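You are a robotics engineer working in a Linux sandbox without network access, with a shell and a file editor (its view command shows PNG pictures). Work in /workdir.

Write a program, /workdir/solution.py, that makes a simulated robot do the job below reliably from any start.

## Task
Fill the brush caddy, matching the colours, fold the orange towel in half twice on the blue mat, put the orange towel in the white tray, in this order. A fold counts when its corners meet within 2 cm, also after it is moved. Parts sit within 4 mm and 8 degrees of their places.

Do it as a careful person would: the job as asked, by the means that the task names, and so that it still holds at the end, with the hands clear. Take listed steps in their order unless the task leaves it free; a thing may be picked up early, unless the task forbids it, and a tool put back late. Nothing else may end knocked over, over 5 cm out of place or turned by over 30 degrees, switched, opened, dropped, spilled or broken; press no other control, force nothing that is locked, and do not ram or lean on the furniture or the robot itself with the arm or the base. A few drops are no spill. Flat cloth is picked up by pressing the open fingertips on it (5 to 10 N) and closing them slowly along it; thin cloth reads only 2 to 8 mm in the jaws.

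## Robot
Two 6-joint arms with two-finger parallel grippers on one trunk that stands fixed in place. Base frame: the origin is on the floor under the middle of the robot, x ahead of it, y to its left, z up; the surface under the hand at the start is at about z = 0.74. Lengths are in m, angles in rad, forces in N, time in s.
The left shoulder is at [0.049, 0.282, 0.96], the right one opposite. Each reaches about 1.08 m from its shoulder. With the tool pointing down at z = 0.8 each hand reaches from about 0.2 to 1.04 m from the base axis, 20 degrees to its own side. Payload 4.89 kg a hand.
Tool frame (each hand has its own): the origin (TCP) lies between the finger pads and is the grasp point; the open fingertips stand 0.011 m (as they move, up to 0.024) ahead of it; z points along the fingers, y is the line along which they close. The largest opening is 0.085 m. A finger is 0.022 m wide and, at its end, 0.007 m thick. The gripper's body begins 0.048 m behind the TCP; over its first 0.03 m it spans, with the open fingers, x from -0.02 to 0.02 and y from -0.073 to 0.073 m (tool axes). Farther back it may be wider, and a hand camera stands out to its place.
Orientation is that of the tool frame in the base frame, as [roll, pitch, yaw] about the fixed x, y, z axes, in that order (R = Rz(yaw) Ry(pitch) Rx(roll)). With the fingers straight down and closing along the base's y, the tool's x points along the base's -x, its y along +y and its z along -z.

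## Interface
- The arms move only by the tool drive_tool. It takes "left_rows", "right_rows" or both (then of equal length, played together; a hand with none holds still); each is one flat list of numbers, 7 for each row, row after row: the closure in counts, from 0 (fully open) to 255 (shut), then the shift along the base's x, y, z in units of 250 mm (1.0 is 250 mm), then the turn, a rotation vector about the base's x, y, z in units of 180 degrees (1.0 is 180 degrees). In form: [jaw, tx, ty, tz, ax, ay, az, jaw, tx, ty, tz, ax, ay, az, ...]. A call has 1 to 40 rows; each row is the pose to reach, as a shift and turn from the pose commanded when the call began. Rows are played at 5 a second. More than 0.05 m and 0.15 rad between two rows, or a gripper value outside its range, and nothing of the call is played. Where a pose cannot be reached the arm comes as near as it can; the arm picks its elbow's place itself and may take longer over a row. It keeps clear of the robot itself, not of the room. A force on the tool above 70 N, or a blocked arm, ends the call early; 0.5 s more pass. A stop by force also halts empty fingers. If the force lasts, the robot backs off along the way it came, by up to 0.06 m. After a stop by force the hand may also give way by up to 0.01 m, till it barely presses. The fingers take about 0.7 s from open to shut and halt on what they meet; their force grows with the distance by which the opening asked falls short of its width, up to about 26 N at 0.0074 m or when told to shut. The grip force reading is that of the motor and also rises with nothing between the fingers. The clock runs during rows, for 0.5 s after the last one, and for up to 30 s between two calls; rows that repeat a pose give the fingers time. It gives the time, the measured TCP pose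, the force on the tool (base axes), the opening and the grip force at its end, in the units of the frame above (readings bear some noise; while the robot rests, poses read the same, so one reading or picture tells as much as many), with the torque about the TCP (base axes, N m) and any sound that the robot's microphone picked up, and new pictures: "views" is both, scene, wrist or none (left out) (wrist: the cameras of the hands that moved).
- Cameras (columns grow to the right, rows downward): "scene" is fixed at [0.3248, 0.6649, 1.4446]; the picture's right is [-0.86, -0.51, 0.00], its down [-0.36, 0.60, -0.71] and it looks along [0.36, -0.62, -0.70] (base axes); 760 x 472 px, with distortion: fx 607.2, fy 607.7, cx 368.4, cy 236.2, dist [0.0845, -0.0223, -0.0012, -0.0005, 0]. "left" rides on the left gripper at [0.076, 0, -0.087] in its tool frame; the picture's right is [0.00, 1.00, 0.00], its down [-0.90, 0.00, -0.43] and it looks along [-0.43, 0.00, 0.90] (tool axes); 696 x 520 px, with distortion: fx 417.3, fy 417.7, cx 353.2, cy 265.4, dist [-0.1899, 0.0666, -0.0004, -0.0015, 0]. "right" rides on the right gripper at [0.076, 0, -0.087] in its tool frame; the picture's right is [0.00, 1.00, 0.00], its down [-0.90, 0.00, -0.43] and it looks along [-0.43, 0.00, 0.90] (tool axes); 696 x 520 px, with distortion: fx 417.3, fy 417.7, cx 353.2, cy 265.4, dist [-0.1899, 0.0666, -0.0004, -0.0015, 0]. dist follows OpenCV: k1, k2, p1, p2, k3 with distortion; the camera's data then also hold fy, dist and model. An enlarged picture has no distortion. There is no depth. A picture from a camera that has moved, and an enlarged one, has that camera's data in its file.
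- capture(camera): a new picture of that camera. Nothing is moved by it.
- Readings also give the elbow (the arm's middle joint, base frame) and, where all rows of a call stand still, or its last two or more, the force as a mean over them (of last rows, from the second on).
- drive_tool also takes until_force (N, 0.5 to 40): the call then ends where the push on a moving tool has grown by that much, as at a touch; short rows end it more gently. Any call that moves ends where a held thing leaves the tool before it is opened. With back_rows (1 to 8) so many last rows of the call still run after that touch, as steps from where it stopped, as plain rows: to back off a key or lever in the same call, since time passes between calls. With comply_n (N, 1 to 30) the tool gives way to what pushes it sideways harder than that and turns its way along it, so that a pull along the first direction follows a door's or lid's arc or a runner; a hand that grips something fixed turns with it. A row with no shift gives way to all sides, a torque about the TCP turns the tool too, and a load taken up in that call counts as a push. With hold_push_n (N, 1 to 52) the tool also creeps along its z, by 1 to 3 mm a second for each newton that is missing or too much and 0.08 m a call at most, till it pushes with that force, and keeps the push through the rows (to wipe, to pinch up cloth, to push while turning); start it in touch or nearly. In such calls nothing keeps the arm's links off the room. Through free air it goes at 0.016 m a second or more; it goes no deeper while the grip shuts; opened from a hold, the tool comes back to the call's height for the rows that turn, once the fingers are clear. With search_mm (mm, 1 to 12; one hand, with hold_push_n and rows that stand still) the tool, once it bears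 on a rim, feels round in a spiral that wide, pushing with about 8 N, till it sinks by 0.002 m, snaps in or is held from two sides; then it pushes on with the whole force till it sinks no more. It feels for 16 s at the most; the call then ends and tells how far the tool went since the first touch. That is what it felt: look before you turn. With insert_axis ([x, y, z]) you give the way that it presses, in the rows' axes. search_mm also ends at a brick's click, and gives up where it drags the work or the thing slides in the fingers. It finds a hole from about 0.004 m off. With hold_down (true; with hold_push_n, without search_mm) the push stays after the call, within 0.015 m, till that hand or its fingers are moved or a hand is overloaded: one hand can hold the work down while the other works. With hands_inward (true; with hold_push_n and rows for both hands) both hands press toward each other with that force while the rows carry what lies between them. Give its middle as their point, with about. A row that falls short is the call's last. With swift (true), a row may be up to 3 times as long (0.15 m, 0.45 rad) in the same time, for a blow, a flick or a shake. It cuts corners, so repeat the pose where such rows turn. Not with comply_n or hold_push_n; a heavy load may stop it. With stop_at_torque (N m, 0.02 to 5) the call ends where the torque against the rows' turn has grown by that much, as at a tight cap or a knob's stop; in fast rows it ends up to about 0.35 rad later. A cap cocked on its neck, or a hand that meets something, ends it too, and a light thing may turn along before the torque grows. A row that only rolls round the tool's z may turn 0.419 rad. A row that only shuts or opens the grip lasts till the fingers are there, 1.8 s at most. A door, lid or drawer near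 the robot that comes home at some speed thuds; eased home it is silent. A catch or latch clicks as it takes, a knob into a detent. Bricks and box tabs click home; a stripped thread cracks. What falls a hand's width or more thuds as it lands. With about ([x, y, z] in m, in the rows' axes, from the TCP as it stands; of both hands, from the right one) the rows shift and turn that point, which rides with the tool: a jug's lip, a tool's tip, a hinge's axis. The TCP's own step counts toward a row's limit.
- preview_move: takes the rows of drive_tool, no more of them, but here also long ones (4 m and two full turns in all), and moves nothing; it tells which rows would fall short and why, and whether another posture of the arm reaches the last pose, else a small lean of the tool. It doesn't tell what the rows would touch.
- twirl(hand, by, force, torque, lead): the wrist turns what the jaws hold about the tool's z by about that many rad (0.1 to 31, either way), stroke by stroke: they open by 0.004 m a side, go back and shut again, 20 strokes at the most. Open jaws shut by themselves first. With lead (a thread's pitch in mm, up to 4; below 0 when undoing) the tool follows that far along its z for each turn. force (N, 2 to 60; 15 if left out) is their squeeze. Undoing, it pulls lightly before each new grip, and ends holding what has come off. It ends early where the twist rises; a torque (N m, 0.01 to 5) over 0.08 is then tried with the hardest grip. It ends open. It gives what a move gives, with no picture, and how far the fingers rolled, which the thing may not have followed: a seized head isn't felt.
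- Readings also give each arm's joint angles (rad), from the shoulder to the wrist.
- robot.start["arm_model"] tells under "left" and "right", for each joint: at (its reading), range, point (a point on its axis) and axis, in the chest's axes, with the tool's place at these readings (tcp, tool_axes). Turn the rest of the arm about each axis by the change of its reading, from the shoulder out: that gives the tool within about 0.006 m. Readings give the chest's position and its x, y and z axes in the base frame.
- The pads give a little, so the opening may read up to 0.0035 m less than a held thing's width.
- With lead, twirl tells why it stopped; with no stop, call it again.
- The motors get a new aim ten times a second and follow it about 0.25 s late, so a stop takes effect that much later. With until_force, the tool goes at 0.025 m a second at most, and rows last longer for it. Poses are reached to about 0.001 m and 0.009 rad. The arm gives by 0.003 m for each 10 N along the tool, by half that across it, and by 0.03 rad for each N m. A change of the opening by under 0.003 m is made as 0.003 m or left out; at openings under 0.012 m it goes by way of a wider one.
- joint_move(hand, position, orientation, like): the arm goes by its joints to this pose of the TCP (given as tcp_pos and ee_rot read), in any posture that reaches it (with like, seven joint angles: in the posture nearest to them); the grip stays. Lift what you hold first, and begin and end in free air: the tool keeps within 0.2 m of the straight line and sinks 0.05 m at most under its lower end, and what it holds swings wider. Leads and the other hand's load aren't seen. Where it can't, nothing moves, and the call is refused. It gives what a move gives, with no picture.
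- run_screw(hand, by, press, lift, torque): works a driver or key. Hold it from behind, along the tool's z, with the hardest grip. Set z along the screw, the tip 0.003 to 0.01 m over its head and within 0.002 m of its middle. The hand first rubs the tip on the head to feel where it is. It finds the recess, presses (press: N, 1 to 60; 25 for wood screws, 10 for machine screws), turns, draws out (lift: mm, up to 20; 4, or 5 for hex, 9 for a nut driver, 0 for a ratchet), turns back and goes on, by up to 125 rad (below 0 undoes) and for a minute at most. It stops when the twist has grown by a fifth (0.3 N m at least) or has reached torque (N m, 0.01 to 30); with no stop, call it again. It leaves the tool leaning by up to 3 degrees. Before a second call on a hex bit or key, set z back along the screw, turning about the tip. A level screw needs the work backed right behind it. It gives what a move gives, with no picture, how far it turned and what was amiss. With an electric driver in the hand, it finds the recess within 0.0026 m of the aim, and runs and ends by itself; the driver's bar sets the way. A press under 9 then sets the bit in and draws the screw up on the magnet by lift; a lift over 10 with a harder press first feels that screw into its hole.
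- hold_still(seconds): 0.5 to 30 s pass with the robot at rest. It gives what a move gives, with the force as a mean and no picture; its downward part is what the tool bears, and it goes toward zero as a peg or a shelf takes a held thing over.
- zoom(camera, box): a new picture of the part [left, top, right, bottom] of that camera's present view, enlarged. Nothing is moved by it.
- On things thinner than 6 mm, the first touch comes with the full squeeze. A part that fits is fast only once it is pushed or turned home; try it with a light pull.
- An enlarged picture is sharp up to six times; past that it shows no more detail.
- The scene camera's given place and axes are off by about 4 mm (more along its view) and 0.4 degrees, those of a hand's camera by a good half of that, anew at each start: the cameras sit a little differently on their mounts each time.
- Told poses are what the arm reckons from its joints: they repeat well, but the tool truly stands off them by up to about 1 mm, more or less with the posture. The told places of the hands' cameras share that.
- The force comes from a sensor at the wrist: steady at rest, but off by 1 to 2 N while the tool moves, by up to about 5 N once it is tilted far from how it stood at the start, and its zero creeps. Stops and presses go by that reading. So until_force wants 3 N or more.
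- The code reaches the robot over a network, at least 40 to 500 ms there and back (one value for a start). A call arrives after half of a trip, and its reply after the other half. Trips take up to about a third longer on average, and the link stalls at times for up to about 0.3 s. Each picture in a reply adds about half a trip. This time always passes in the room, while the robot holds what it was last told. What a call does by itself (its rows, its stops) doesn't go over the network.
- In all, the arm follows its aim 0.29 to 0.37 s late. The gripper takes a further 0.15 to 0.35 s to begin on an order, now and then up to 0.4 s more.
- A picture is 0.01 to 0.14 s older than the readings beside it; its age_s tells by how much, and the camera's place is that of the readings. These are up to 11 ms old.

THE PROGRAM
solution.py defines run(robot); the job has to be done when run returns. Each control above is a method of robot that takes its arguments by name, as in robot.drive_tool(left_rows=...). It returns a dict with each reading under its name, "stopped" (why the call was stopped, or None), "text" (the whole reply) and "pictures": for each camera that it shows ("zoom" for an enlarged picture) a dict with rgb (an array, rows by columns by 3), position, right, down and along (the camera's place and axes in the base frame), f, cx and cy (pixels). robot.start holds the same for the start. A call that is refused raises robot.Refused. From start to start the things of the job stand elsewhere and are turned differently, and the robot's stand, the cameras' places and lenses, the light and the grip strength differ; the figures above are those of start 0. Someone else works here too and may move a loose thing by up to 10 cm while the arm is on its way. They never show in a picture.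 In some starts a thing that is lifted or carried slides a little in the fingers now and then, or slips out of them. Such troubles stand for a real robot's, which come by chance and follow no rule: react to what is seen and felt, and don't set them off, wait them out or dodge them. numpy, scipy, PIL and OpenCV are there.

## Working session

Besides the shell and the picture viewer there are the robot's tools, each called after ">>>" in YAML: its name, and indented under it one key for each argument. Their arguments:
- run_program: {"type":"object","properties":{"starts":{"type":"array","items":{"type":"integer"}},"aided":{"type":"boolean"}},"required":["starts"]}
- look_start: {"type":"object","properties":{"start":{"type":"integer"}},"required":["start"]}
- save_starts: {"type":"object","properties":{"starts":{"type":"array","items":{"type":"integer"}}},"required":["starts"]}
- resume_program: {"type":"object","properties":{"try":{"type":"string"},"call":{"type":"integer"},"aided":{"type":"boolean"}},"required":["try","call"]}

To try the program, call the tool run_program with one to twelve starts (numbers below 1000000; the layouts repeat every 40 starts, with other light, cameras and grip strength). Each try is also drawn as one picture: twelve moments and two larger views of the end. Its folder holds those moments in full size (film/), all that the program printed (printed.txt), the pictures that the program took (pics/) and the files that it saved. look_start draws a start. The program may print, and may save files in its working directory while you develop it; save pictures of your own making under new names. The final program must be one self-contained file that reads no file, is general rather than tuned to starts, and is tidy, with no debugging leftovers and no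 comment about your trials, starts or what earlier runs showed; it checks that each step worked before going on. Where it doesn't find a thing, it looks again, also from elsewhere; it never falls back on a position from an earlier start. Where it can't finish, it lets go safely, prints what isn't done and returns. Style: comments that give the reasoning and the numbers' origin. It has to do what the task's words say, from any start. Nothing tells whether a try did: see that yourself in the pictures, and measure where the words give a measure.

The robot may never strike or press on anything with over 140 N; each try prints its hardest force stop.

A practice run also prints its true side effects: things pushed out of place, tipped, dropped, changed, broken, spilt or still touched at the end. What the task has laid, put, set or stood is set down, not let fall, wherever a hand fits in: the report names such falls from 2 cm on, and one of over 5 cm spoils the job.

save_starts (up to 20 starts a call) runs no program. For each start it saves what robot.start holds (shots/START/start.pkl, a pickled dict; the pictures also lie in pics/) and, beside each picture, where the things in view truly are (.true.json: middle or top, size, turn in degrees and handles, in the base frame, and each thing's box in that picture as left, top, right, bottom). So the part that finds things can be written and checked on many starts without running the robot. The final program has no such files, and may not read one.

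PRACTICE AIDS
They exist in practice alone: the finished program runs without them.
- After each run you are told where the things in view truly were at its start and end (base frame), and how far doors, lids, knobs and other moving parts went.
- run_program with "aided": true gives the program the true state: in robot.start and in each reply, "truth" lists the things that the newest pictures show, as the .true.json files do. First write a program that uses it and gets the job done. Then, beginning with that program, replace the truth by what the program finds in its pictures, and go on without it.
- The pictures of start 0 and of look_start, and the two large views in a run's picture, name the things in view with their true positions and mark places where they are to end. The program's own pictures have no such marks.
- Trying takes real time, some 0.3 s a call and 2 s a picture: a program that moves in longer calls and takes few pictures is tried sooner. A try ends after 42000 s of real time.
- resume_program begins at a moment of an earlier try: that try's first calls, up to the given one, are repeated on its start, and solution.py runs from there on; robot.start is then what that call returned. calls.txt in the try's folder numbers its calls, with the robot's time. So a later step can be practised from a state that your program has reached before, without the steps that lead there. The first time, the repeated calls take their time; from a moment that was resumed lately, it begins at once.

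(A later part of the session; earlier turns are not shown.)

>>> resume_program:
  try: "046_start44"
  call: 137
  aided: true

```text
start 44: the program ran to its end; ended at 385 s after 37 calls; force stops 0; side effects: none; picture: runs/055_start44/film.png
truly, at the start (base frame, m): brush caddy middle [0.892, 0.18, 0.758], turned -20.0 degrees; red dauber brush middle [0.756, 0.215, 0.784], turned -160.0 degrees; green dauber brush middle [0.618, 0.156, 0.784], turned -6.0 degrees; yellow dauber brush middle [0.723, 0.348, 0.784], turned -140.0 degrees; black dauber brush middle [0.544, 0.223, 0.784], turned 27.0 degrees; teal bottle middle [0.68, 0.15, 0.79], turned -64.0 degrees; purple bottle middle [0.555, 0.157, 0.79], turned -133.0 degrees; orange towel middle [0.819, -0.118, 0.76], its own corners [[0.731, -0.054, 0.743], [0.759, -0.169, 0.743], [0.885, -0.251, 0.743], [0.773, -0.044, 0.778]], 30% lying open; blue mat top [0.745, -0.08, 0.74], turned 90.0 degrees; tray top [0.705, -0.43, 0.744], turned -90.0 degrees; white tray middle [0.705, -0.43, 0.755], turned -90.0 degrees
truly, at the end (base frame, m): brush caddy middle [0.892, 0.18, 0.758], turned -20.0 degrees; red dauber brush middle [0.829, 0.173, 0.792], turned -153.0 degrees; green dauber brush middle [0.883, 0.153, 0.792], turned 1.0 degrees; yellow dauber brush middle [0.934, 0.134, 0.792], turned -152.0 degrees; black dauber brush middle [0.901, 0.206, 0.792], turned 144.0 degrees; teal bottle middle [0.849, 0.226, 0.798], turned -108.0 degrees; purple bottle middle [0.955, 0.188, 0.798], turned -166.0 degrees; orange towel middle [0.703, -0.433, 0.756], its own corners [[0.639, -0.351, 0.764], [0.625, -0.359, 0.759], [0.639, -0.356, 0.752], [0.633, -0.36, 0.749]],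 26% lying open; blue mat top [0.745, -0.08, 0.74], turned 90.0 degrees; tray top [0.705, -0.43, 0.744], turned -90.0 degrees; white tray middle [0.705, -0.43, 0.755], turned -90.0 degrees
f1 (0,-11)(2,7)
half 158.1 (tip 61) half 155.2 (tip 56) f2 (-3,8)(3,-7)(0,3)(-2,-3) max 16 -> f2 (-3,8)(4,-7)(1,3)(-1,-3) max 17
crease 154.6 e 11
f2 (-5,5)(3,-9)(0,5)(4,-1) max 16
```

>>> resume_program:
  try: "046_start53"
  call: 126
  aided: true

```text
start 53: the program ran to its end; ended at 369 s after 37 calls; force stops 0; side effects: none; picture: runs/056_start53/film.png
truly, at the start (base frame, m): brush caddy middle [0.706, 0.104, 0.758], turned -137.0 degrees; red dauber brush middle [0.399, 0.042, 0.784], turned 170.0 degrees; green dauber brush middle [0.421, 0.101, 0.784], turned -76.0 degrees; yellow dauber brush middle [0.485, 0.267, 0.784], turned 8.0 degrees; black dauber brush middle [0.372, 0.194, 0.784], turned -10.0 degrees; teal bottle middle [0.562, 0.123, 0.79], turned -93.0 degrees; purple bottle middle [0.503, 0.157, 0.79], turned -21.0 degrees; orange towel middle [0.668, -0.162, 0.76], its own corners [[0.609, -0.073, 0.744], [0.593, -0.186, 0.743], [0.675, -0.294, 0.744], [0.639, -0.11, 0.785]], 30% lying open; blue mat top [0.595, -0.18, 0.74], turned 90.0 degrees; tray top [0.555, -0.53, 0.744], turned -90.0 degrees; white tray middle [0.555, -0.53, 0.755], turned -90.0 degrees
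truly, at the end (base frame, m): brush caddy middle [0.706, 0.103, 0.758], turned -137.0 degrees; red dauber brush middle [0.728, 0.162, 0.792], turned -135.0 degrees; green dauber brush middle [0.687, 0.123, 0.792], turned -14.0 degrees; yellow dauber brush middle [0.646, 0.084, 0.792], turned 49.0 degrees; black dauber brush middle [0.726, 0.083, 0.792], turned -18.0 degrees; teal bottle middle [0.765, 0.121, 0.798], turned -62.0 degrees; purple bottle middle [0.685, 0.044, 0.798], turned 7.0 degrees; orange towel middle [0.559, -0.532, 0.756], its own corners [[0.495, -0.451, 0.767], [0.481, -0.459, 0.754], [0.493, -0.452, 0.752], [0.496, -0.455, 0.747]], 26% lying open; blue mat top [0.595, -0.18, 0.74], turned 90.0 degrees; tray top [0.555, -0.53, 0.744], turned -90.0 degrees; white tray middle [0.555, -0.53, 0.755], turned -90.0 degrees
f1 (3,-14)(1,4)
half 158.6 (tip 58) half 156.7 (tip 54) f2 (3,30)(4,-16)(-3,-5)(-4,-9) max 46 -> f2 (-2,6)(5,-8)(-2,3)(-2,-1) max 16
crease 152.2 e 7
f2 (-3,4)(5,-10)(-2,2)(1,5) max 16
```

>>> resume_program:
  try: "046_start58"
  call: 133
  aided: true

```text
start 58: the program ran to its end; ended at 445 s after 35 calls; force stops 0; side effects: none; picture: runs/057_start58/film.png
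truly, at the start (base frame, m): brush caddy middle [0.551, 0.066, 0.758], turned -11.0 degrees; red dauber brush middle [0.253, 0.104, 0.784], turned -151.0 degrees; green dauber brush middle [0.349, -0.036, 0.784], turned 87.0 degrees; yellow dauber brush middle [0.509, -0.052, 0.784], turned 176.0 degrees; black dauber brush middle [0.273, 0.017, 0.784], turned 76.0 degrees; teal bottle middle [0.288, -0.065, 0.79], turned 22.0 degrees; purple bottle middle [0.392, 0.109, 0.79], turned 157.0 degrees; orange towel middle [0.511, -0.35, 0.761], its own corners [[0.439, -0.264, 0.743], [0.442, -0.385, 0.743], [0.545, -0.486, 0.743], [0.47, -0.297, 0.789]], 27% lying open; blue mat top [0.445, -0.33, 0.74], turned 90.0 degrees; tray top [0.405, -0.68, 0.744], turned -90.0 degrees; white tray middle [0.405, -0.68, 0.755], turned -90.0 degrees
truly, at the end (base frame, m): brush caddy middle [0.551, 0.066, 0.758], turned -11.0 degrees; green dauber brush middle [0.546, 0.038, 0.792], turned 66.0 degrees; yellow dauber brush middle [0.602, 0.028, 0.792], turned -173.0 degrees; purple bottle middle [0.611, 0.084, 0.798], turned 146.0 degrees; orange towel middle [0.404, -0.676, 0.755], its own corners [[0.334, -0.601, 0.765], [0.321, -0.601, 0.753], [0.333, -0.603, 0.752], [0.336, -0.602, 0.747]], 26% lying open; blue mat top [0.445, -0.33, 0.74], turned 90.0 degrees; tray top [0.405, -0.68, 0.744], turned -90.0 degrees; white tray middle [0.405, -0.68, 0.755], turned -90.0 degrees
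f1 (-3,-11)(2,3)
half 154.2 (tip 58) f2 (0,5)(0,-7)(1,3)(-1,0) max 12 -> f2 (0,5)(0,-7)(1,3)(-1,0) max 12
crease 154.7 e 5
f2 (-1,3)(-1,-10)(1,2)(0,5) max 15
```

```bash
cd /workdir && ls && wc -l src/*.py dev/*.py && cat src/a_base.py src/b_rig.py
```

```text
dev
pics
runs
shots
solution.py
src
src_bak1
src_bak2
start0
view
   244 src/a_base.py
   188 src/b_rig.py
   259 src/c_caddyvision.py
   399 src/d_caddy.py
   166 src/e_towelvision.py
   578 src/f_towel.py
    33 src/g_run.py
    19 dev/c1.py
    25 dev/e1.py
    26 dev/e2.py
    28 dev/e3.py
    17 dev/e4.py
    21 dev/e5.py
     3 dev/e6.py
    20 dev/e7.py
     3 dev/e8.py
    10 dev/ed.py
    28 dev/geo.py
    77 dev/hooks.py
   243 dev/lib0.py
    17 dev/mont.py
    42 dev/off.py
    11 dev/s1.py
     6 dev/s10.py
    30 dev/s11.py
    21 dev/s12.py
    20 dev/s13.py
     8 dev/s14.py
    15 dev/s15.py
    15 dev/s16.py
     5 dev/s17.py
    16 dev/s18.py
     9 dev/s19.py
    17 dev/s2.py
     7 dev/s20.py
    11 dev/s21.py
     6 dev/s22.py
    11 dev/s23.py
    10 dev/s24.py
    13 dev/s25.py
     9 dev/s26.py
    14 dev/s27.py
    19 dev/s28.py
    20 dev/s29.py
     5 dev/s3.py
    18 dev/s4.py
    23 dev/s5.py
    43 dev/s6.py
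    18 dev/s7.py
    13 dev/s8.py
     8 dev/s9.py
    13 dev/t1.py
    15 dev/t2.py
    28 dev/t3.py
    45 dev/t4.py
     7 dev/t5.py
    44 dev/t6.py
    17 dev/t7.py
    17 dev/t8.py
     9 dev/t9.py
    30 dev/tail1.py
    22 dev/tail2.py
    30 dev/tail3.py
    21 dev/tail4.py
    29 dev/tail5.py
    18 dev/x1.py
    30 dev/x2.py
    34 dev/x3.py
    21 dev/x4.py
    32 dev/x5.py
    21 dev/x6.py
    30 dev/x7.py
  3380 total
"""Fill the brush caddy, fold the orange towel twice on the mat, put it in the tray.

Everything is found with the two wrist cameras. Lengths are in m, angles in rad,
places in the base frame.
"""
import itertools

import cv2
import numpy as np
from scipy import ndimage, optimize
from scipy.spatial.transform import Rotation

HANDS = ("left", "right")
SIGN = {"left": 1, "right": -1}     # of y on each hand's side
TABLE = 0.74        # height of the table; mat and table are flush
OPEN = 0.085        # largest opening of the jaws
UP = np.array([0.0, 0.0, 1.0])


class Failed(Exception):
    """A step did not work; the text says what was seen or felt."""


# ---------------------------------------------------------------- geometry

def unit(v):
    v = np.asarray(v, float)
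    return v / np.maximum(np.linalg.norm(v, axis=-1, keepdims=True), 1e-9)


def heading(angle):
    return np.stack([np.cos(angle), np.sin(angle)], -1)


def bearing(v):
    return float(np.arctan2(v[1], v[0]))


def left_of(v):
    v = np.asarray(v, float)
    return np.stack([-v[..., 1], v[..., 0]], -1)


def turned(v, angle):
    return np.cos(angle) * v + np.sin(angle) * left_of(v)


def wrap(angle, about=0.0):
    """The same angle, within half a turn of `about`."""
    return (angle - about + np.pi) % (2 * np.pi) - np.pi + about


def at_height(xy, z):
    xy = np.asarray(xy, float)[..., :2]
    z = np.asarray(z, float)
    shape = np.broadcast_shapes(xy.shape[:-1], z.shape)
    return np.concatenate([np.broadcast_to(xy, shape + (2,)),
                           np.broadcast_to(z, shape)[..., None]], -1)


def distance(a, b):
    """Distance as seen from above."""
    return np.linalg.norm(np.asarray(a)[..., :2] - np.asarray(b)[..., :2], axis=-1)


def ramp(x, zero, one):
    """A soft threshold: 0 at `zero`, 1 at `one`."""
    return np.clip((x - zero) / (one - zero), 0, 1)


def tip_ahead(opening):
    """How far the fingertips stand ahead of the TCP (felt on the table at these openings)."""
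    return float(np.interp(opening, [0, 0.025, 0.045, 0.065, OPEN],
                           [0.0245, 0.024, 0.0221, 0.018, 0.0113]))


class Pose:
    """A TCP place with the fingers down, turned by `yaw`, then leant.

    At yaw 0 the jaws close along y and the camera is on the robot's side. The fingers point
    toward the level vector `lean`, whose length is the angle. With `ahead`, `pos` is the
    place of the point that far along the fingers instead of the TCP's.
    """

    def __init__(self, pos, yaw=0.0, lean=(0.0, 0.0), ahead=0.0):
        self.yaw = float(yaw)
        self.lean = np.array(lean, float)
        turn = Rotation.from_rotvec([self.lean[1], -self.lean[0], 0])
        turn = turn * Rotation.from_rotvec(UP * yaw)
        self.rot = turn.as_matrix() @ np.diag([-1.0, 1.0, -1.0])
        self.pos = np.array(pos, float) - ahead * self.rot[:, 2]

    @staticmethod
    def of(pos, rot, near_yaw):
        fingers = rot[:, 2]
        lean = unit(fingers[:2]) * np.arccos(np.clip(-fingers[2], -1, 1))
        across = Rotation.from_rotvec([-lean[1], lean[0], 0]).apply(rot[:, 1])
        return Pose(pos, wrap(bearing(across) - np.pi / 2, near_yaw), lean)

    def point(self, ahead):
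        return self.pos + ahead * self.rot[:, 2]

    def shifted(self, by):
        return Pose(self.pos + by, self.yaw, self.lean)

    def toward(self, other, part):
        return Pose(self.pos + part * (other.pos - self.pos),
                    self.yaw + part * (other.yaw - self.yaw),
                    self.lean + part * (other.lean - self.lean))


def climb(score, start, steps, rounds=4):
    """Hill climbing on a grid that is halved `rounds` times. Gives the best place and score."""
    best, steps = np.array(start, float), np.array(steps, float)
    top = score(best)
    for _ in range(rounds):
        for _ in range(12):
            trials = [best + sign * step for step in np.diag(steps) for sign in (-1, 1)]
            values = [score(trial) for trial in trials]
            if max(values) <= top:
                break
            best, top = trials[int(np.argmax(values))], max(values)
        steps = steps / 2
    return best, top


# ---------------------------------------------------------------- pictures

# Hue (degrees), its tolerance and the least saturation of each colour after white balance,
# measured on the things themselves under many lights.
COLOURS = {
    "red": (2, 11, 0.28), "yellow": (46, 7, 0.46), "green": (130, 26, 0.18),
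    "teal": (185, 15, 0.2), "purple": (274, 26, 0.2),
    "wood": (34, 8, 0.25), "blue": (213, 12, 0.35), "orange": (20, 16, 0.5),
}


def white_balance(rgb):
    """The camera's colour cast, taken from the grey table that fills most of a first picture."""
    pixels = rgb[::4, ::4].reshape(-1, 3).astype(float) + 1
    cast = np.ones(3)
    for greyness in (0.3, 0.15, 0.08):
        even = pixels / cast
        grey = (even.min(1) > (1 - greyness) * even.max(1)) & (even.max(1) > 50)
        if grey.sum() > 200:
            cast = np.median(pixels[grey] / pixels[grey].mean(1, keepdims=True), 0)
    return cast


def finger_boxes(opening):
    """Boxes (tool axes: low corner, high corner) round the finger on the tool's +y side."""
    half, tip = opening / 2, tip_ahead(opening)
    return [((-0.011, half, tip - 0.04), (0.011, half + 0.008, tip)),
            ((-0.011, half, tip - 0.05), (0.011, half + 0.015, tip - 0.018)),
            ((-0.018, max(half - 0.012, 0), tip - 0.075), (0.018, half + 0.03, tip - 0.043))]


class View:
    """One picture of a wrist camera, with the means to look up places of the room in it."""

    def __init__(self, picture, tool, opening, cast, shift):
        self.tool = tool
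        self.origin = np.array(picture["position"]) + tool.rot @ shift
        self.axes = np.array([picture["right"], picture["down"], picture["along"]])
        self.focal = np.array([picture["f"], picture["fy"]])
        self.centre = np.array([picture["cx"], picture["cy"]])
        self.dist = np.array(picture["dist"], float)
        self.rgb = (picture["rgb"] / cast).astype(np.float32)
        soft = cv2.GaussianBlur(self.rgb, (0, 0), 0.8)
        self.hue, self.sat, self.val = cv2.split(cv2.cvtColor(soft, cv2.COLOR_RGB2HSV))
        # In logarithms an edge is as strong in a shadow as in the light; the 8 tames the grain.
        self.log = np.log(soft + 8)
        self.free = np.ones(self.hue.shape, np.float32)
        for (low, high), side in itertools.product(finger_boxes(opening), (1, -1)):
            corners = np.array(list(itertools.product(*zip(low, high)))) * [1, side, 1]
            self.hide(tool.pos + corners @ tool.rot.T, 6)

    def hide(self, points, rim=0):
        """Leave out what lies in or behind the hull of these points, and `rim` pixels more."""
        pixels = self.project(points)
        hull = cv2.convexHull(pixels.round().astype(np.int32))
        if np.abs(pixels).max() < 5000:
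            cv2.fillConvexPoly(self.free, hull, 0)
            cv2.polylines(self.free, [hull], True, 0, 2 * rim + 1)

    def project(self, points):
        seen = (np.asarray(points, float) - self.origin) @ self.axes.T
        flat = seen[..., :2] / np.maximum(seen[..., 2:], 1e-3)
        x, y = flat[..., 0], flat[..., 1]
        r2 = np.minimum(x * x + y * y, 2.0)     # the lens formula holds only inside the picture
        k1, k2, p1, p2, k3 = self.dist
        radial = 1 + r2 * (k1 + r2 * (k2 + r2 * k3))
        skew = np.stack([2 * p1 * x * y + p2 * (r2 + 2 * x * x),
                         2 * p2 * x * y + p1 * (r2 + 2 * y * y)], -1)
        bent = flat * radial[..., None] + skew * (r2 < 2.0)[..., None]
        return np.clip(bent * self.focal + self.centre, -1e4, 1e4)

    def sample(self, image, points):
        """The values of `image` where these places of the room appear; 0 outside the picture."""
        pixels = self.project(points)
        rows, cols = pixels[..., 1].ravel(), pixels[..., 0].ravel()
        layers = image.reshape(image.shape[:2] + (-1,))
        values = [ndimage.map_coordinates(layers[..., k], [rows, cols], order=1)
                  for k in range(layers.shape[2])]
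        return np.stack(values, -1).reshape(pixels.shape[:-1] + image.shape[2:])

    def colour(self, name):
        """For each pixel, from 0 to 1, how well it has this colour."""
        if name in ("black", "dark"):
            grey = self.val[(self.sat < 0.15) & (self.free > 0)]
            share = self.val / (np.percentile(grey, 70) if grey.size > 500 else np.median(self.val))
            has = ramp(share, 0.5, 0.25) * ramp(self.sat, 0.45, 0.3)
            return (has if name == "black" else ramp(share, 0.35, 0.2)).astype(np.float32)
        hue, tolerance, least = COLOURS[name]
        off = np.abs((self.hue - hue + 180) % 360 - 180)
        return ramp(off, 1.25 * tolerance, 0.75 * tolerance) * ramp(self.sat, 0.7 * least, least)

    def edge(self, points, normals):
        """Strength of the colour step across an outline, at each of its points (0 to 1)."""
        pixel = np.linalg.norm(points - self.origin, axis=-1, keepdims=True) / self.focal[0]
        sides = np.stack([points + normals * pixel, points - normals * pixel])
        outer, inner = self.sample(self.log, sides)
        step = np.linalg.norm(outer - inner, axis=-1)
        return step / (step + 0.4) * self.sample(self.free, sides).min(0)


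class Grid:
    """A square of the table as seen from above; rows run along x, columns along y."""

    def __init__(self, centre, half, step):
        self.step = step
        ticks = np.arange(-round(half / step), round(half / step) + 1) * step
        self.xy = np.stack(np.meshgrid(ticks, ticks, indexing="ij"), -1) + centre[:2]

    def best(self, score):
        index = np.unravel_index(np.argmax(score), score.shape)
        return self.xy[index], float(score[index])

    def match(self, image, template):
        """The mean of image times template, with the template's middle on each cell."""
        kernel = (template / np.abs(template).sum()).astype(np.float32)
        return cv2.filter2D(image.astype(np.float32), -1, kernel, borderType=cv2.BORDER_CONSTANT)


def camera_shift(view):
    """How far (tool axes) the camera truly stands off its told place, and how sure that is.

    The told place is off by up to 4 mm, more than a hole's play. The open fingers are always
    in view, dark against the table, so their outline is slid to where the picture has it.
    """
    # Corners of a pad's outline, fitted to many pictures, and each side's outward direction.
    front, back, tip, inner, outer = 0.0086, -0.0108, 0.0118, 0.0426, 0.0507
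    sides = np.array([((front, inner, tip), (front, outer, tip), (1, 0, 1)),
                      ((front, inner, tip), (back, inner, tip), (0, -1, 1)),
                      ((back, inner, tip), (back, inner, tip - 0.036), (-1, -1, 0)),
                      ((front, outer, tip), (front, outer, tip - 0.012), (1, 1, 0))])
    sides = np.concatenate([sides, sides * [1, -1, 1]]) @ view.tool.rot.T
    part = np.linspace(0.15, 0.85, 8)[:, None, None]
    points = view.tool.pos + sides[:, 0] + part * (sides[:, 1] - sides[:, 0])
    rays = unit(points - view.origin)
    normals = unit(sides[:, 2] - rays * np.sum(sides[:, 2] * rays, -1, keepdims=True))
    brightness = view.log.mean(2)

    def score(shift, width):
        moved = points - view.tool.rot @ shift
        both = np.stack([moved + width * normals, moved - width * normals])
        outside, inside = view.sample(brightness, both)
        return np.clip(outside - inside, 0, 1.2).mean()

    coarse = itertools.product(np.arange(-0.006, 0.0061, 0.0015), repeat=3)
    shift = max(coarse, key=lambda trial: score(trial, 0.001))
    shift, _ = climb(lambda trial: score(trial, 0.0007), shift, [0.0007] * 3, 2)
    return climb(lambda trial: score(trial, 0.0003), shift, [0.0004] * 3, 4)


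# ---------------------------------------------------------------- the robot

WRIST = 0.242       # from the TCP back to the wrist's middle, by the arm model


class Rig:
    """The two arms: moves along poses, reads the hands and takes calibrated pictures."""

    def __init__(self, robot):
        self.robot = robot
        self.reading = robot.start
        # The x that a raised wrist must not pass, and the y that no wrist may pass to the right.
        self.far_limit, self.right_limit = np.inf, -np.inf
        self.asked, self.axis, self.cast, self.shift, self.sure = {}, {}, {}, {}, {}
        for hand in HANDS:
            self.asked[hand] = self.opening(hand) if self.opening(hand) > 0.012 else 0.0
            first_joint = robot.start["arm_model"][hand]["point"][0]
            self.axis[hand] = np.add(robot.start["chest position"], first_joint)
            self.cast[hand] = white_balance(robot.start["pictures"][hand]["rgb"])
            self.shift[hand], self.sure[hand] = np.zeros(3), 0.0

    def pose(self, hand):
        rot = Rotation.from_euler("xyz", self.reading[hand + "_ee_rot"]).as_matrix()
        joints = self.reading[hand + "_joint angles"]
        # The last joint less the first is about the yaw with its whole turns; the arms are mirrored.
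        return Pose.of(self.reading[hand + "_tcp_pos"], rot, SIGN[hand] * (joints[6] - joints[0]))

    def opening(self, hand):
        return self.reading[hand + "_grip_width"]

    def force(self, hand):
        return np.array(self.reading[hand + "_contact_force"])

    def outward(self, hand, xy):
        return unit(np.asarray(xy)[:2] - self.axis[hand][:2])

    def spare_reach(self, hand, pose):
        """How much farther the arm could stretch at this pose. Lengths are the arm model's."""
        wrist = pose.point(-WRIST)
        out = self.outward(hand, wrist)
        pitch = np.arctan2(pose.rot[:2, 2] @ out, -pose.rot[2, 2])
        level = np.sqrt(max(distance(wrist, self.axis[hand]) ** 2 - 0.127 ** 2, 0))
        rise = wrist[2] - self.axis[hand][2]
        return 0.817 - np.hypot(level - 0.1 * np.cos(pitch), rise - 0.1 * np.sin(pitch))

    def spare_fold(self, hand, pose):
        """How much nearer the wrist could come before the arm meets its own shoulder."""
        wrist = pose.point(-WRIST)
        return distance(wrist, self.axis[hand]) - np.interp(wrist[2], [1.0, 1.3], [0.27, 0.21])

    def fits(self, hand, pose):
        wrist = pose.point(-WRIST)
        return (self.spare_reach(hand, pose) > 0.012 and self.spare_fold(hand, pose) > 0.008
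                and (wrist[0] < self.far_limit or wrist[2] < 1.2))

    def reaching(self, hand, pos, yaw=0.0, lean=(0.0, 0.0), ahead=0.0):
        """This pose, leant as far as the arm needs to get there and to keep within its limits."""
        most = np.arcsin(np.clip((pos[1] - self.right_limit) / (WRIST + ahead), -0.7, 1))
        lean = np.minimum(lean, [np.inf, most])
        far_off = distance(Pose(pos, yaw, lean, ahead).point(-WRIST), self.axis[hand]) > 0.4
        outward = self.outward(hand, pos) * (1 if far_off else -1)
        for more in np.arange(0, 1.0, 0.025):
            pose = Pose(pos, yaw, lean + more * outward, ahead)
            if self.fits(hand, pose):
                break
        return pose

    def view(self, hand):
        """The picture of the last reply if it has one of this hand, else a new one."""
        picture = (self.reading.get("pictures") or {}).get(hand)
        if picture is None:
            picture = self.robot.capture(camera=hand)["pictures"][hand]
        state = picture, self.pose(hand), self.opening(hand), self.cast[hand]
        if self.opening(hand) > OPEN - 0.0005 and self.sure[hand] < 0.8:
            shift, sure = camera_shift(View(*state, np.zeros(3)))
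            if sure > max(self.sure[hand], 0.5):
                self.shift[hand], self.sure[hand] = shift, sure
        return View(*state, self.shift[hand])

    def rows(self, paths, speed, turn, least=1):
        """Cut the legs into rows, each a pose and an opening for every hand, kept in step."""
        now = {hand: (self.pose(hand), self.asked[hand]) for hand in paths}
        rows = []
        for leg in zip(*paths.values()):
            goal, count = {}, least
            for hand, (pose, opening) in zip(paths, leg):
                old, asked = now[hand]
                pose = pose or old
                goal[hand] = (pose, asked if opening is None else opening)
                angle = np.hypot(pose.yaw - old.yaw, np.linalg.norm(pose.lean - old.lean))
                seconds = max(np.linalg.norm(pose.pos - old.pos) / speed, angle / turn)
                count = max(count, int(np.ceil(5 * seconds - 1e-6)))
            for part in np.arange(1, count + 1) / count:
                rows.append({hand: (now[hand][0].toward(goal[hand][0], part),
                                    now[hand][1] + part * (goal[hand][1] - now[hand][1]))
                             for hand in paths})
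            now = goal
        return rows

    def can(self, paths):
        """Would the arms get along these paths, clear of the body and of each other?"""
        rows = self.rows(paths, speed=2.5, turn=5.0)
        try:
            reply = self.robot.preview_move(**{hand + "_rows": [
                number for row in rows for number in self.row(self.pose(hand), *row[hand])]
                for hand in paths})
        except self.robot.Refused:
            return False
        return "fall short" not in reply["text"]

    def move(self, paths, speed=0.24, turn=0.7, least=1, rest=0, roughly=False, **options):
        """Take each hand through its list of (pose, opening); None keeps either as it is.

        A leg takes `least` rows or more, and `rest` rows end the path. The top speeds are just
        under the 0.05 m and 0.15 rad that a row may have. A move by feel gives whether it was
        stopped; any other has to arrive, unless `roughly` will do.
        """
        rows = self.rows(paths, speed, turn, least)
        rows += rows[-1:] * rest
        base = {hand: self.pose(hand) for hand in paths}
        by_feel = "until_force" in options or "hold_push_n" in options
        while rows:
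            # A call has 40 rows at most; its turns stay under half a turn to be unambiguous.
            call = list(itertools.takewhile(
                lambda row: all(abs(row[hand][0].yaw - base[hand].yaw) < 2.5 for hand in paths),
                rows[:40]))
            rows = rows[len(call):]
            arguments = {key: value for key, value in options.items()
                         if key != "views" or not rows}
            for hand in paths:
                arguments[hand + "_rows"] = [
                    number for row in call for number in self.row(base[hand], *row[hand])]
                base[hand], self.asked[hand] = call[-1][hand]
            self.reading = self.robot.drive_tool(**arguments)
            short = max(np.linalg.norm(self.pose(hand).pos - base[hand].pos) for hand in paths)
            if self.reading["stopped"] or (short > 0.012 and not by_feel):
                if by_feel or roughly:
                    return True
                raise Failed(self.reading["stopped"] or "a hand didn't get where it was sent")
        return False

    @staticmethod
    def row(base, pose, opening):
        jaw = round(255 * (1 - min(opening, OPEN) / OPEN))
        turn = Rotation.from_matrix(pose.rot @ base.rot.T).as_rotvec()
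        return [jaw, *map(float, (pose.pos - base.pos) / 0.25), *map(float, turn / np.pi)]

    def go(self, hand, *poses, opening=None, **options):
        """One hand through these poses; the opening changes on the first leg."""
        return self.move({hand: [(pose, opening) for pose in poses or [None]]}, **options)

    def look(self, hand, *poses, opening=None):
        """Go there, come to rest so that picture and pose agree, and take a picture."""
        self.go(hand, *poses, opening=opening, rest=1, roughly=True, views="wrist")
        return self.view(hand)
```

```bash
cd /workdir && cat src/e_towelvision.py
```

```text
# ---------------------------------------------------------------- seeing the towel and the tray

SIDE = 0.31     # of the square towel, measured lying flat
PLY = 0.006     # one layer of it lies this high


class Outline:
    """The towel's rim as seen from above at height z: points 1 mm apart, anticlockwise."""

    def __init__(self, view, centre, z=TABLE + 0.005, half=0.3):
        self.view, self.z = view, z
        grid = Grid(centre, half, 0.001)
        places = at_height(grid.xy, z)
        # Red over blue, in logarithms, is about 1.2 on the towel, 0 on grey and -0.8 on the mat.
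        warm = view.sample((view.log[..., 0] - view.log[..., 2]) * view.free, places)
        mask = cv2.morphologyEx(np.uint8(warm > 0.45), cv2.MORPH_OPEN, np.ones((3, 3)))
        rims = cv2.findContours(mask, cv2.RETR_EXTERNAL, cv2.CHAIN_APPROX_NONE)[0]
        rim = max(rims, key=cv2.contourArea, default=None)
        if rim is None or cv2.contourArea(rim) * grid.step ** 2 < 0.002:
            raise Failed("the towel is not in sight")
        self.area = cv2.contourArea(rim) * grid.step ** 2
        xy = ndimage.gaussian_filter1d(grid.xy[rim[:, 0, 1], rim[:, 0, 0]], 1, 0, mode="wrap")
        if np.sum(left_of(xy) * np.roll(xy, -1, 0)) < 0:
            xy = xy[::-1]
        way = np.cumsum(distance(xy, np.roll(xy, 1, 0)))
        self.xy = np.stack([np.interp(np.arange(way[0], way[-1], 0.001), way, part)
                            for part in xy.T], -1)
        # Where a finger or the picture's border cuts it, the rim is not the towel's own.
        around = self.xy[:, None] + 0.004 * heading(np.arange(6) * np.pi / 3)
        self.seen = view.sample(view.free, at_height(around, z)).min(1) > 0.5
        self.seen &= np.abs(self.xy - centre[:2]).max(1) < half - 0.003
        self.middle = (self.xy.min(0) + self.xy.max(0)) / 2

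    def extent(self, start, way):
        """How far it is from a place on the towel to the rim in this direction."""
        ahead, aside = (self.xy - start) @ way, (self.xy - start) @ left_of(way)
        there = self.seen & (ahead > 0) & (np.abs(aside) < 0.015)
        if there.sum() < 10:
            raise Failed("the towel's rim doesn't show where it should")
        return np.median(ahead[there])

    def raised(self, xy, z):
        """Where a place of the outline truly is, if the cloth there lies at height z."""
        camera = self.view.origin
        return xy + (camera[:2] - xy) * (z - self.z) / (camera[2] - self.z)

    def corners(self):
        """The places where the rim turns by about a right angle."""
        def on(steps):
            return np.roll(self.xy, -steps, 0)

        back, forth = unit(on(-15) - on(-4)), unit(on(15) - on(4))
        angle = np.arctan2(np.sum(left_of(forth) * back, 1), np.sum(forth * back, 1))
        sharp = np.sum((on(-8) + on(8) - 2 * self.xy) * unit(back + forth), 1)
        sharp *= np.abs(angle - np.pi / 2) < 0.6
        peaks = (sharp == ndimage.maximum_filter1d(sharp, 21, mode="wrap")) & (sharp > 0.004)
        whole = ndimage.minimum_filter1d(self.seen, 25, mode="wrap")
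        return [Corner(self, index) for index in np.nonzero(peaks & whole)[0]]


class Corner:
    """A corner of an outline. Its legs lead along the rim: clockwise, then anticlockwise."""

    def __init__(self, outline, index):
        points, self.legs, self.lengths = [], [], []
        for way in (-1, 1):
            rim = outline.xy.take(index + way * np.arange(4, 80), 0, mode="wrap")
            count = 12
            for _ in range(3):      # a line through the rim, as far as the rim keeps to it
                middle = rim[:min(count, 36)].mean(0)
                leg = unit(rim[min(count, 36) // 2:min(count, 36)].mean(0) - middle)
                off = np.abs((rim - middle) @ left_of(leg)) > 0.002
                count = max(np.argmax(np.append(off, True)), 8)
            points.append(middle)
            self.legs.append(leg)
            self.lengths.append(0.001 * (count + 4))
        back, forth = self.legs
        square = max(left_of(forth) @ back, 0.3)
        self.xy = points[0] + back * ((points[1] - points[0]) @ left_of(forth)) / square
        # A crease may look like a corner too. A true one is square and has a hem along both legs.
        self.hem = min(hem_step(outline, self.xy, leg, way * left_of(leg), length)
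                       for leg, way, length in zip(self.legs, (-1, 1), self.lengths))
        self.score = (ramp(abs(back @ forth), 0.5, 0.25) * ramp(self.hem, 0.01, 0.12)
                      * ramp(max(self.lengths), 0.024, 0.036))


def hem_step(outline, corner, leg, inward, length):
    """How plainly a hem runs along this leg: about 0.2 if one does, 0.03 at most if not.

    The hem is darker and redder than the cloth and ends sharply some 6 mm in, whereas the
    shading of a fold fades gradually.
    """
    places = (corner + np.linspace(0.011, np.clip(length - 0.003, 0.014, 0.03), 8)[:, None, None] * leg
              + 0.001 * np.arange(14)[:, None] * inward)
    tone = outline.view.sample(outline.view.log, at_height(places, outline.z)).mean(0) @ [-1, 2, 0]
    return max(tone[mm + 2] - tone[mm - 2] - abs(tone[mm + 6] - tone[mm + 2])
               - max(tone[mm - 2] - tone[mm - 4], 0) for mm in range(4, 8))


def corner_near(outline, xy, within):
    """The likeliest corner within this distance of where one is expected."""
    near = [corner for corner in outline.corners() if distance(corner.xy, xy) < within]
    if not near:
        raise Failed("a corner of the towel is not where it should be")
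    return max(near, key=lambda corner: corner.score - 0.5 * distance(corner.xy, xy) / within)


class Sheet:
    """The rectangle round an outline. `away` and `right` lead along its sides."""

    def __init__(self, outline):
        centre, size, angle = cv2.minAreaRect(np.float32(1000 * outline.xy))
        self.centre = np.array(centre) / 1000
        self.away = heading(wrap(4 * np.radians(angle)) / 4)
        self.right = -left_of(self.away)
        self.depth, self.width = (np.ptp(outline.xy @ side) for side in (self.away, self.right))
        self.fill = outline.area / (self.depth * self.width)

    def place(self, from_near, from_left):
        return (self.centre + (from_near - self.depth / 2) * self.away
                + (from_left - self.width / 2) * self.right)


# The tray, measured in pictures from above: a square with a thin white rim.
TRAY_HALF = 0.1155      # to the middle of the rim
TRAY_RIM = TABLE + 0.03
TRAY_FLOOR = TABLE + 0.004


class Tray:
    """Where the tray stands."""

    def __init__(self, xy, yaw):
        self.xy, self.yaw = np.array(xy), float(yaw)

    def gap(self, xy):
        """How far outside the rim these places lie (below 0: inside)."""
        along = heading(self.yaw)
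        return np.maximum(abs((xy - self.xy) @ along), abs((xy - self.xy) @ left_of(along))) - TRAY_HALF

    def rim_score(self, view):
        """How much of the rim shows as a line that is brighter than both its sides (0 to 1)."""
        out = heading(self.yaw + np.arange(4) * np.pi / 2)[:, None]
        rim = self.xy + TRAY_HALF * (out + np.linspace(-0.85, 0.85, 30)[:, None] * left_of(out))
        points = at_height([rim, rim + 0.005 * out, rim - 0.005 * out], TRAY_RIM)
        on, outside, inside = view.sample(view.log, points).mean(-1)
        shown = view.sample(view.free * (view.sat < 0.3), points).min(0)
        return (ramp(on - np.maximum(outside, inside), 0, 0.15) * shown).sum() / max(shown.sum(), 50)


def find_tray(view, near, reach):
    """The tray within `reach` of `near` and how well its rim fits, from 0 to 1."""
    grid = Grid(near, reach + TRAY_HALF, 0.0015)
    places = at_height(grid.xy, TRAY_RIM)
    bright = view.sample(view.log.mean(2), places)
    shown = ndimage.minimum_filter(view.sample(view.free * (view.sat < 0.3), places), 7)
    ridge = np.max([bright - np.maximum(np.roll(bright, 3, axis), np.roll(bright, -3, axis))
                    for axis in (0, 1)], 0)
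    trials, cells = [], Grid(np.zeros(2), 1.3 * TRAY_HALF, grid.step).xy
    for yaw in np.radians(np.arange(-30, 31, 2)):
        template = 1.0 * (np.abs(Tray((0, 0), yaw).gap(cells)) < 0.0025)
        xy, score = grid.best(grid.match(ramp(ridge, 0, 0.15) * shown, template))
        trials.append((score, *xy, yaw))
    place, score = climb(lambda place: Tray(place[:2], place[2]).rim_score(view),
                         max(trials)[1:], [0.002, 0.002, 0.02], 3)
    return Tray(place[:2], place[2]), score
```

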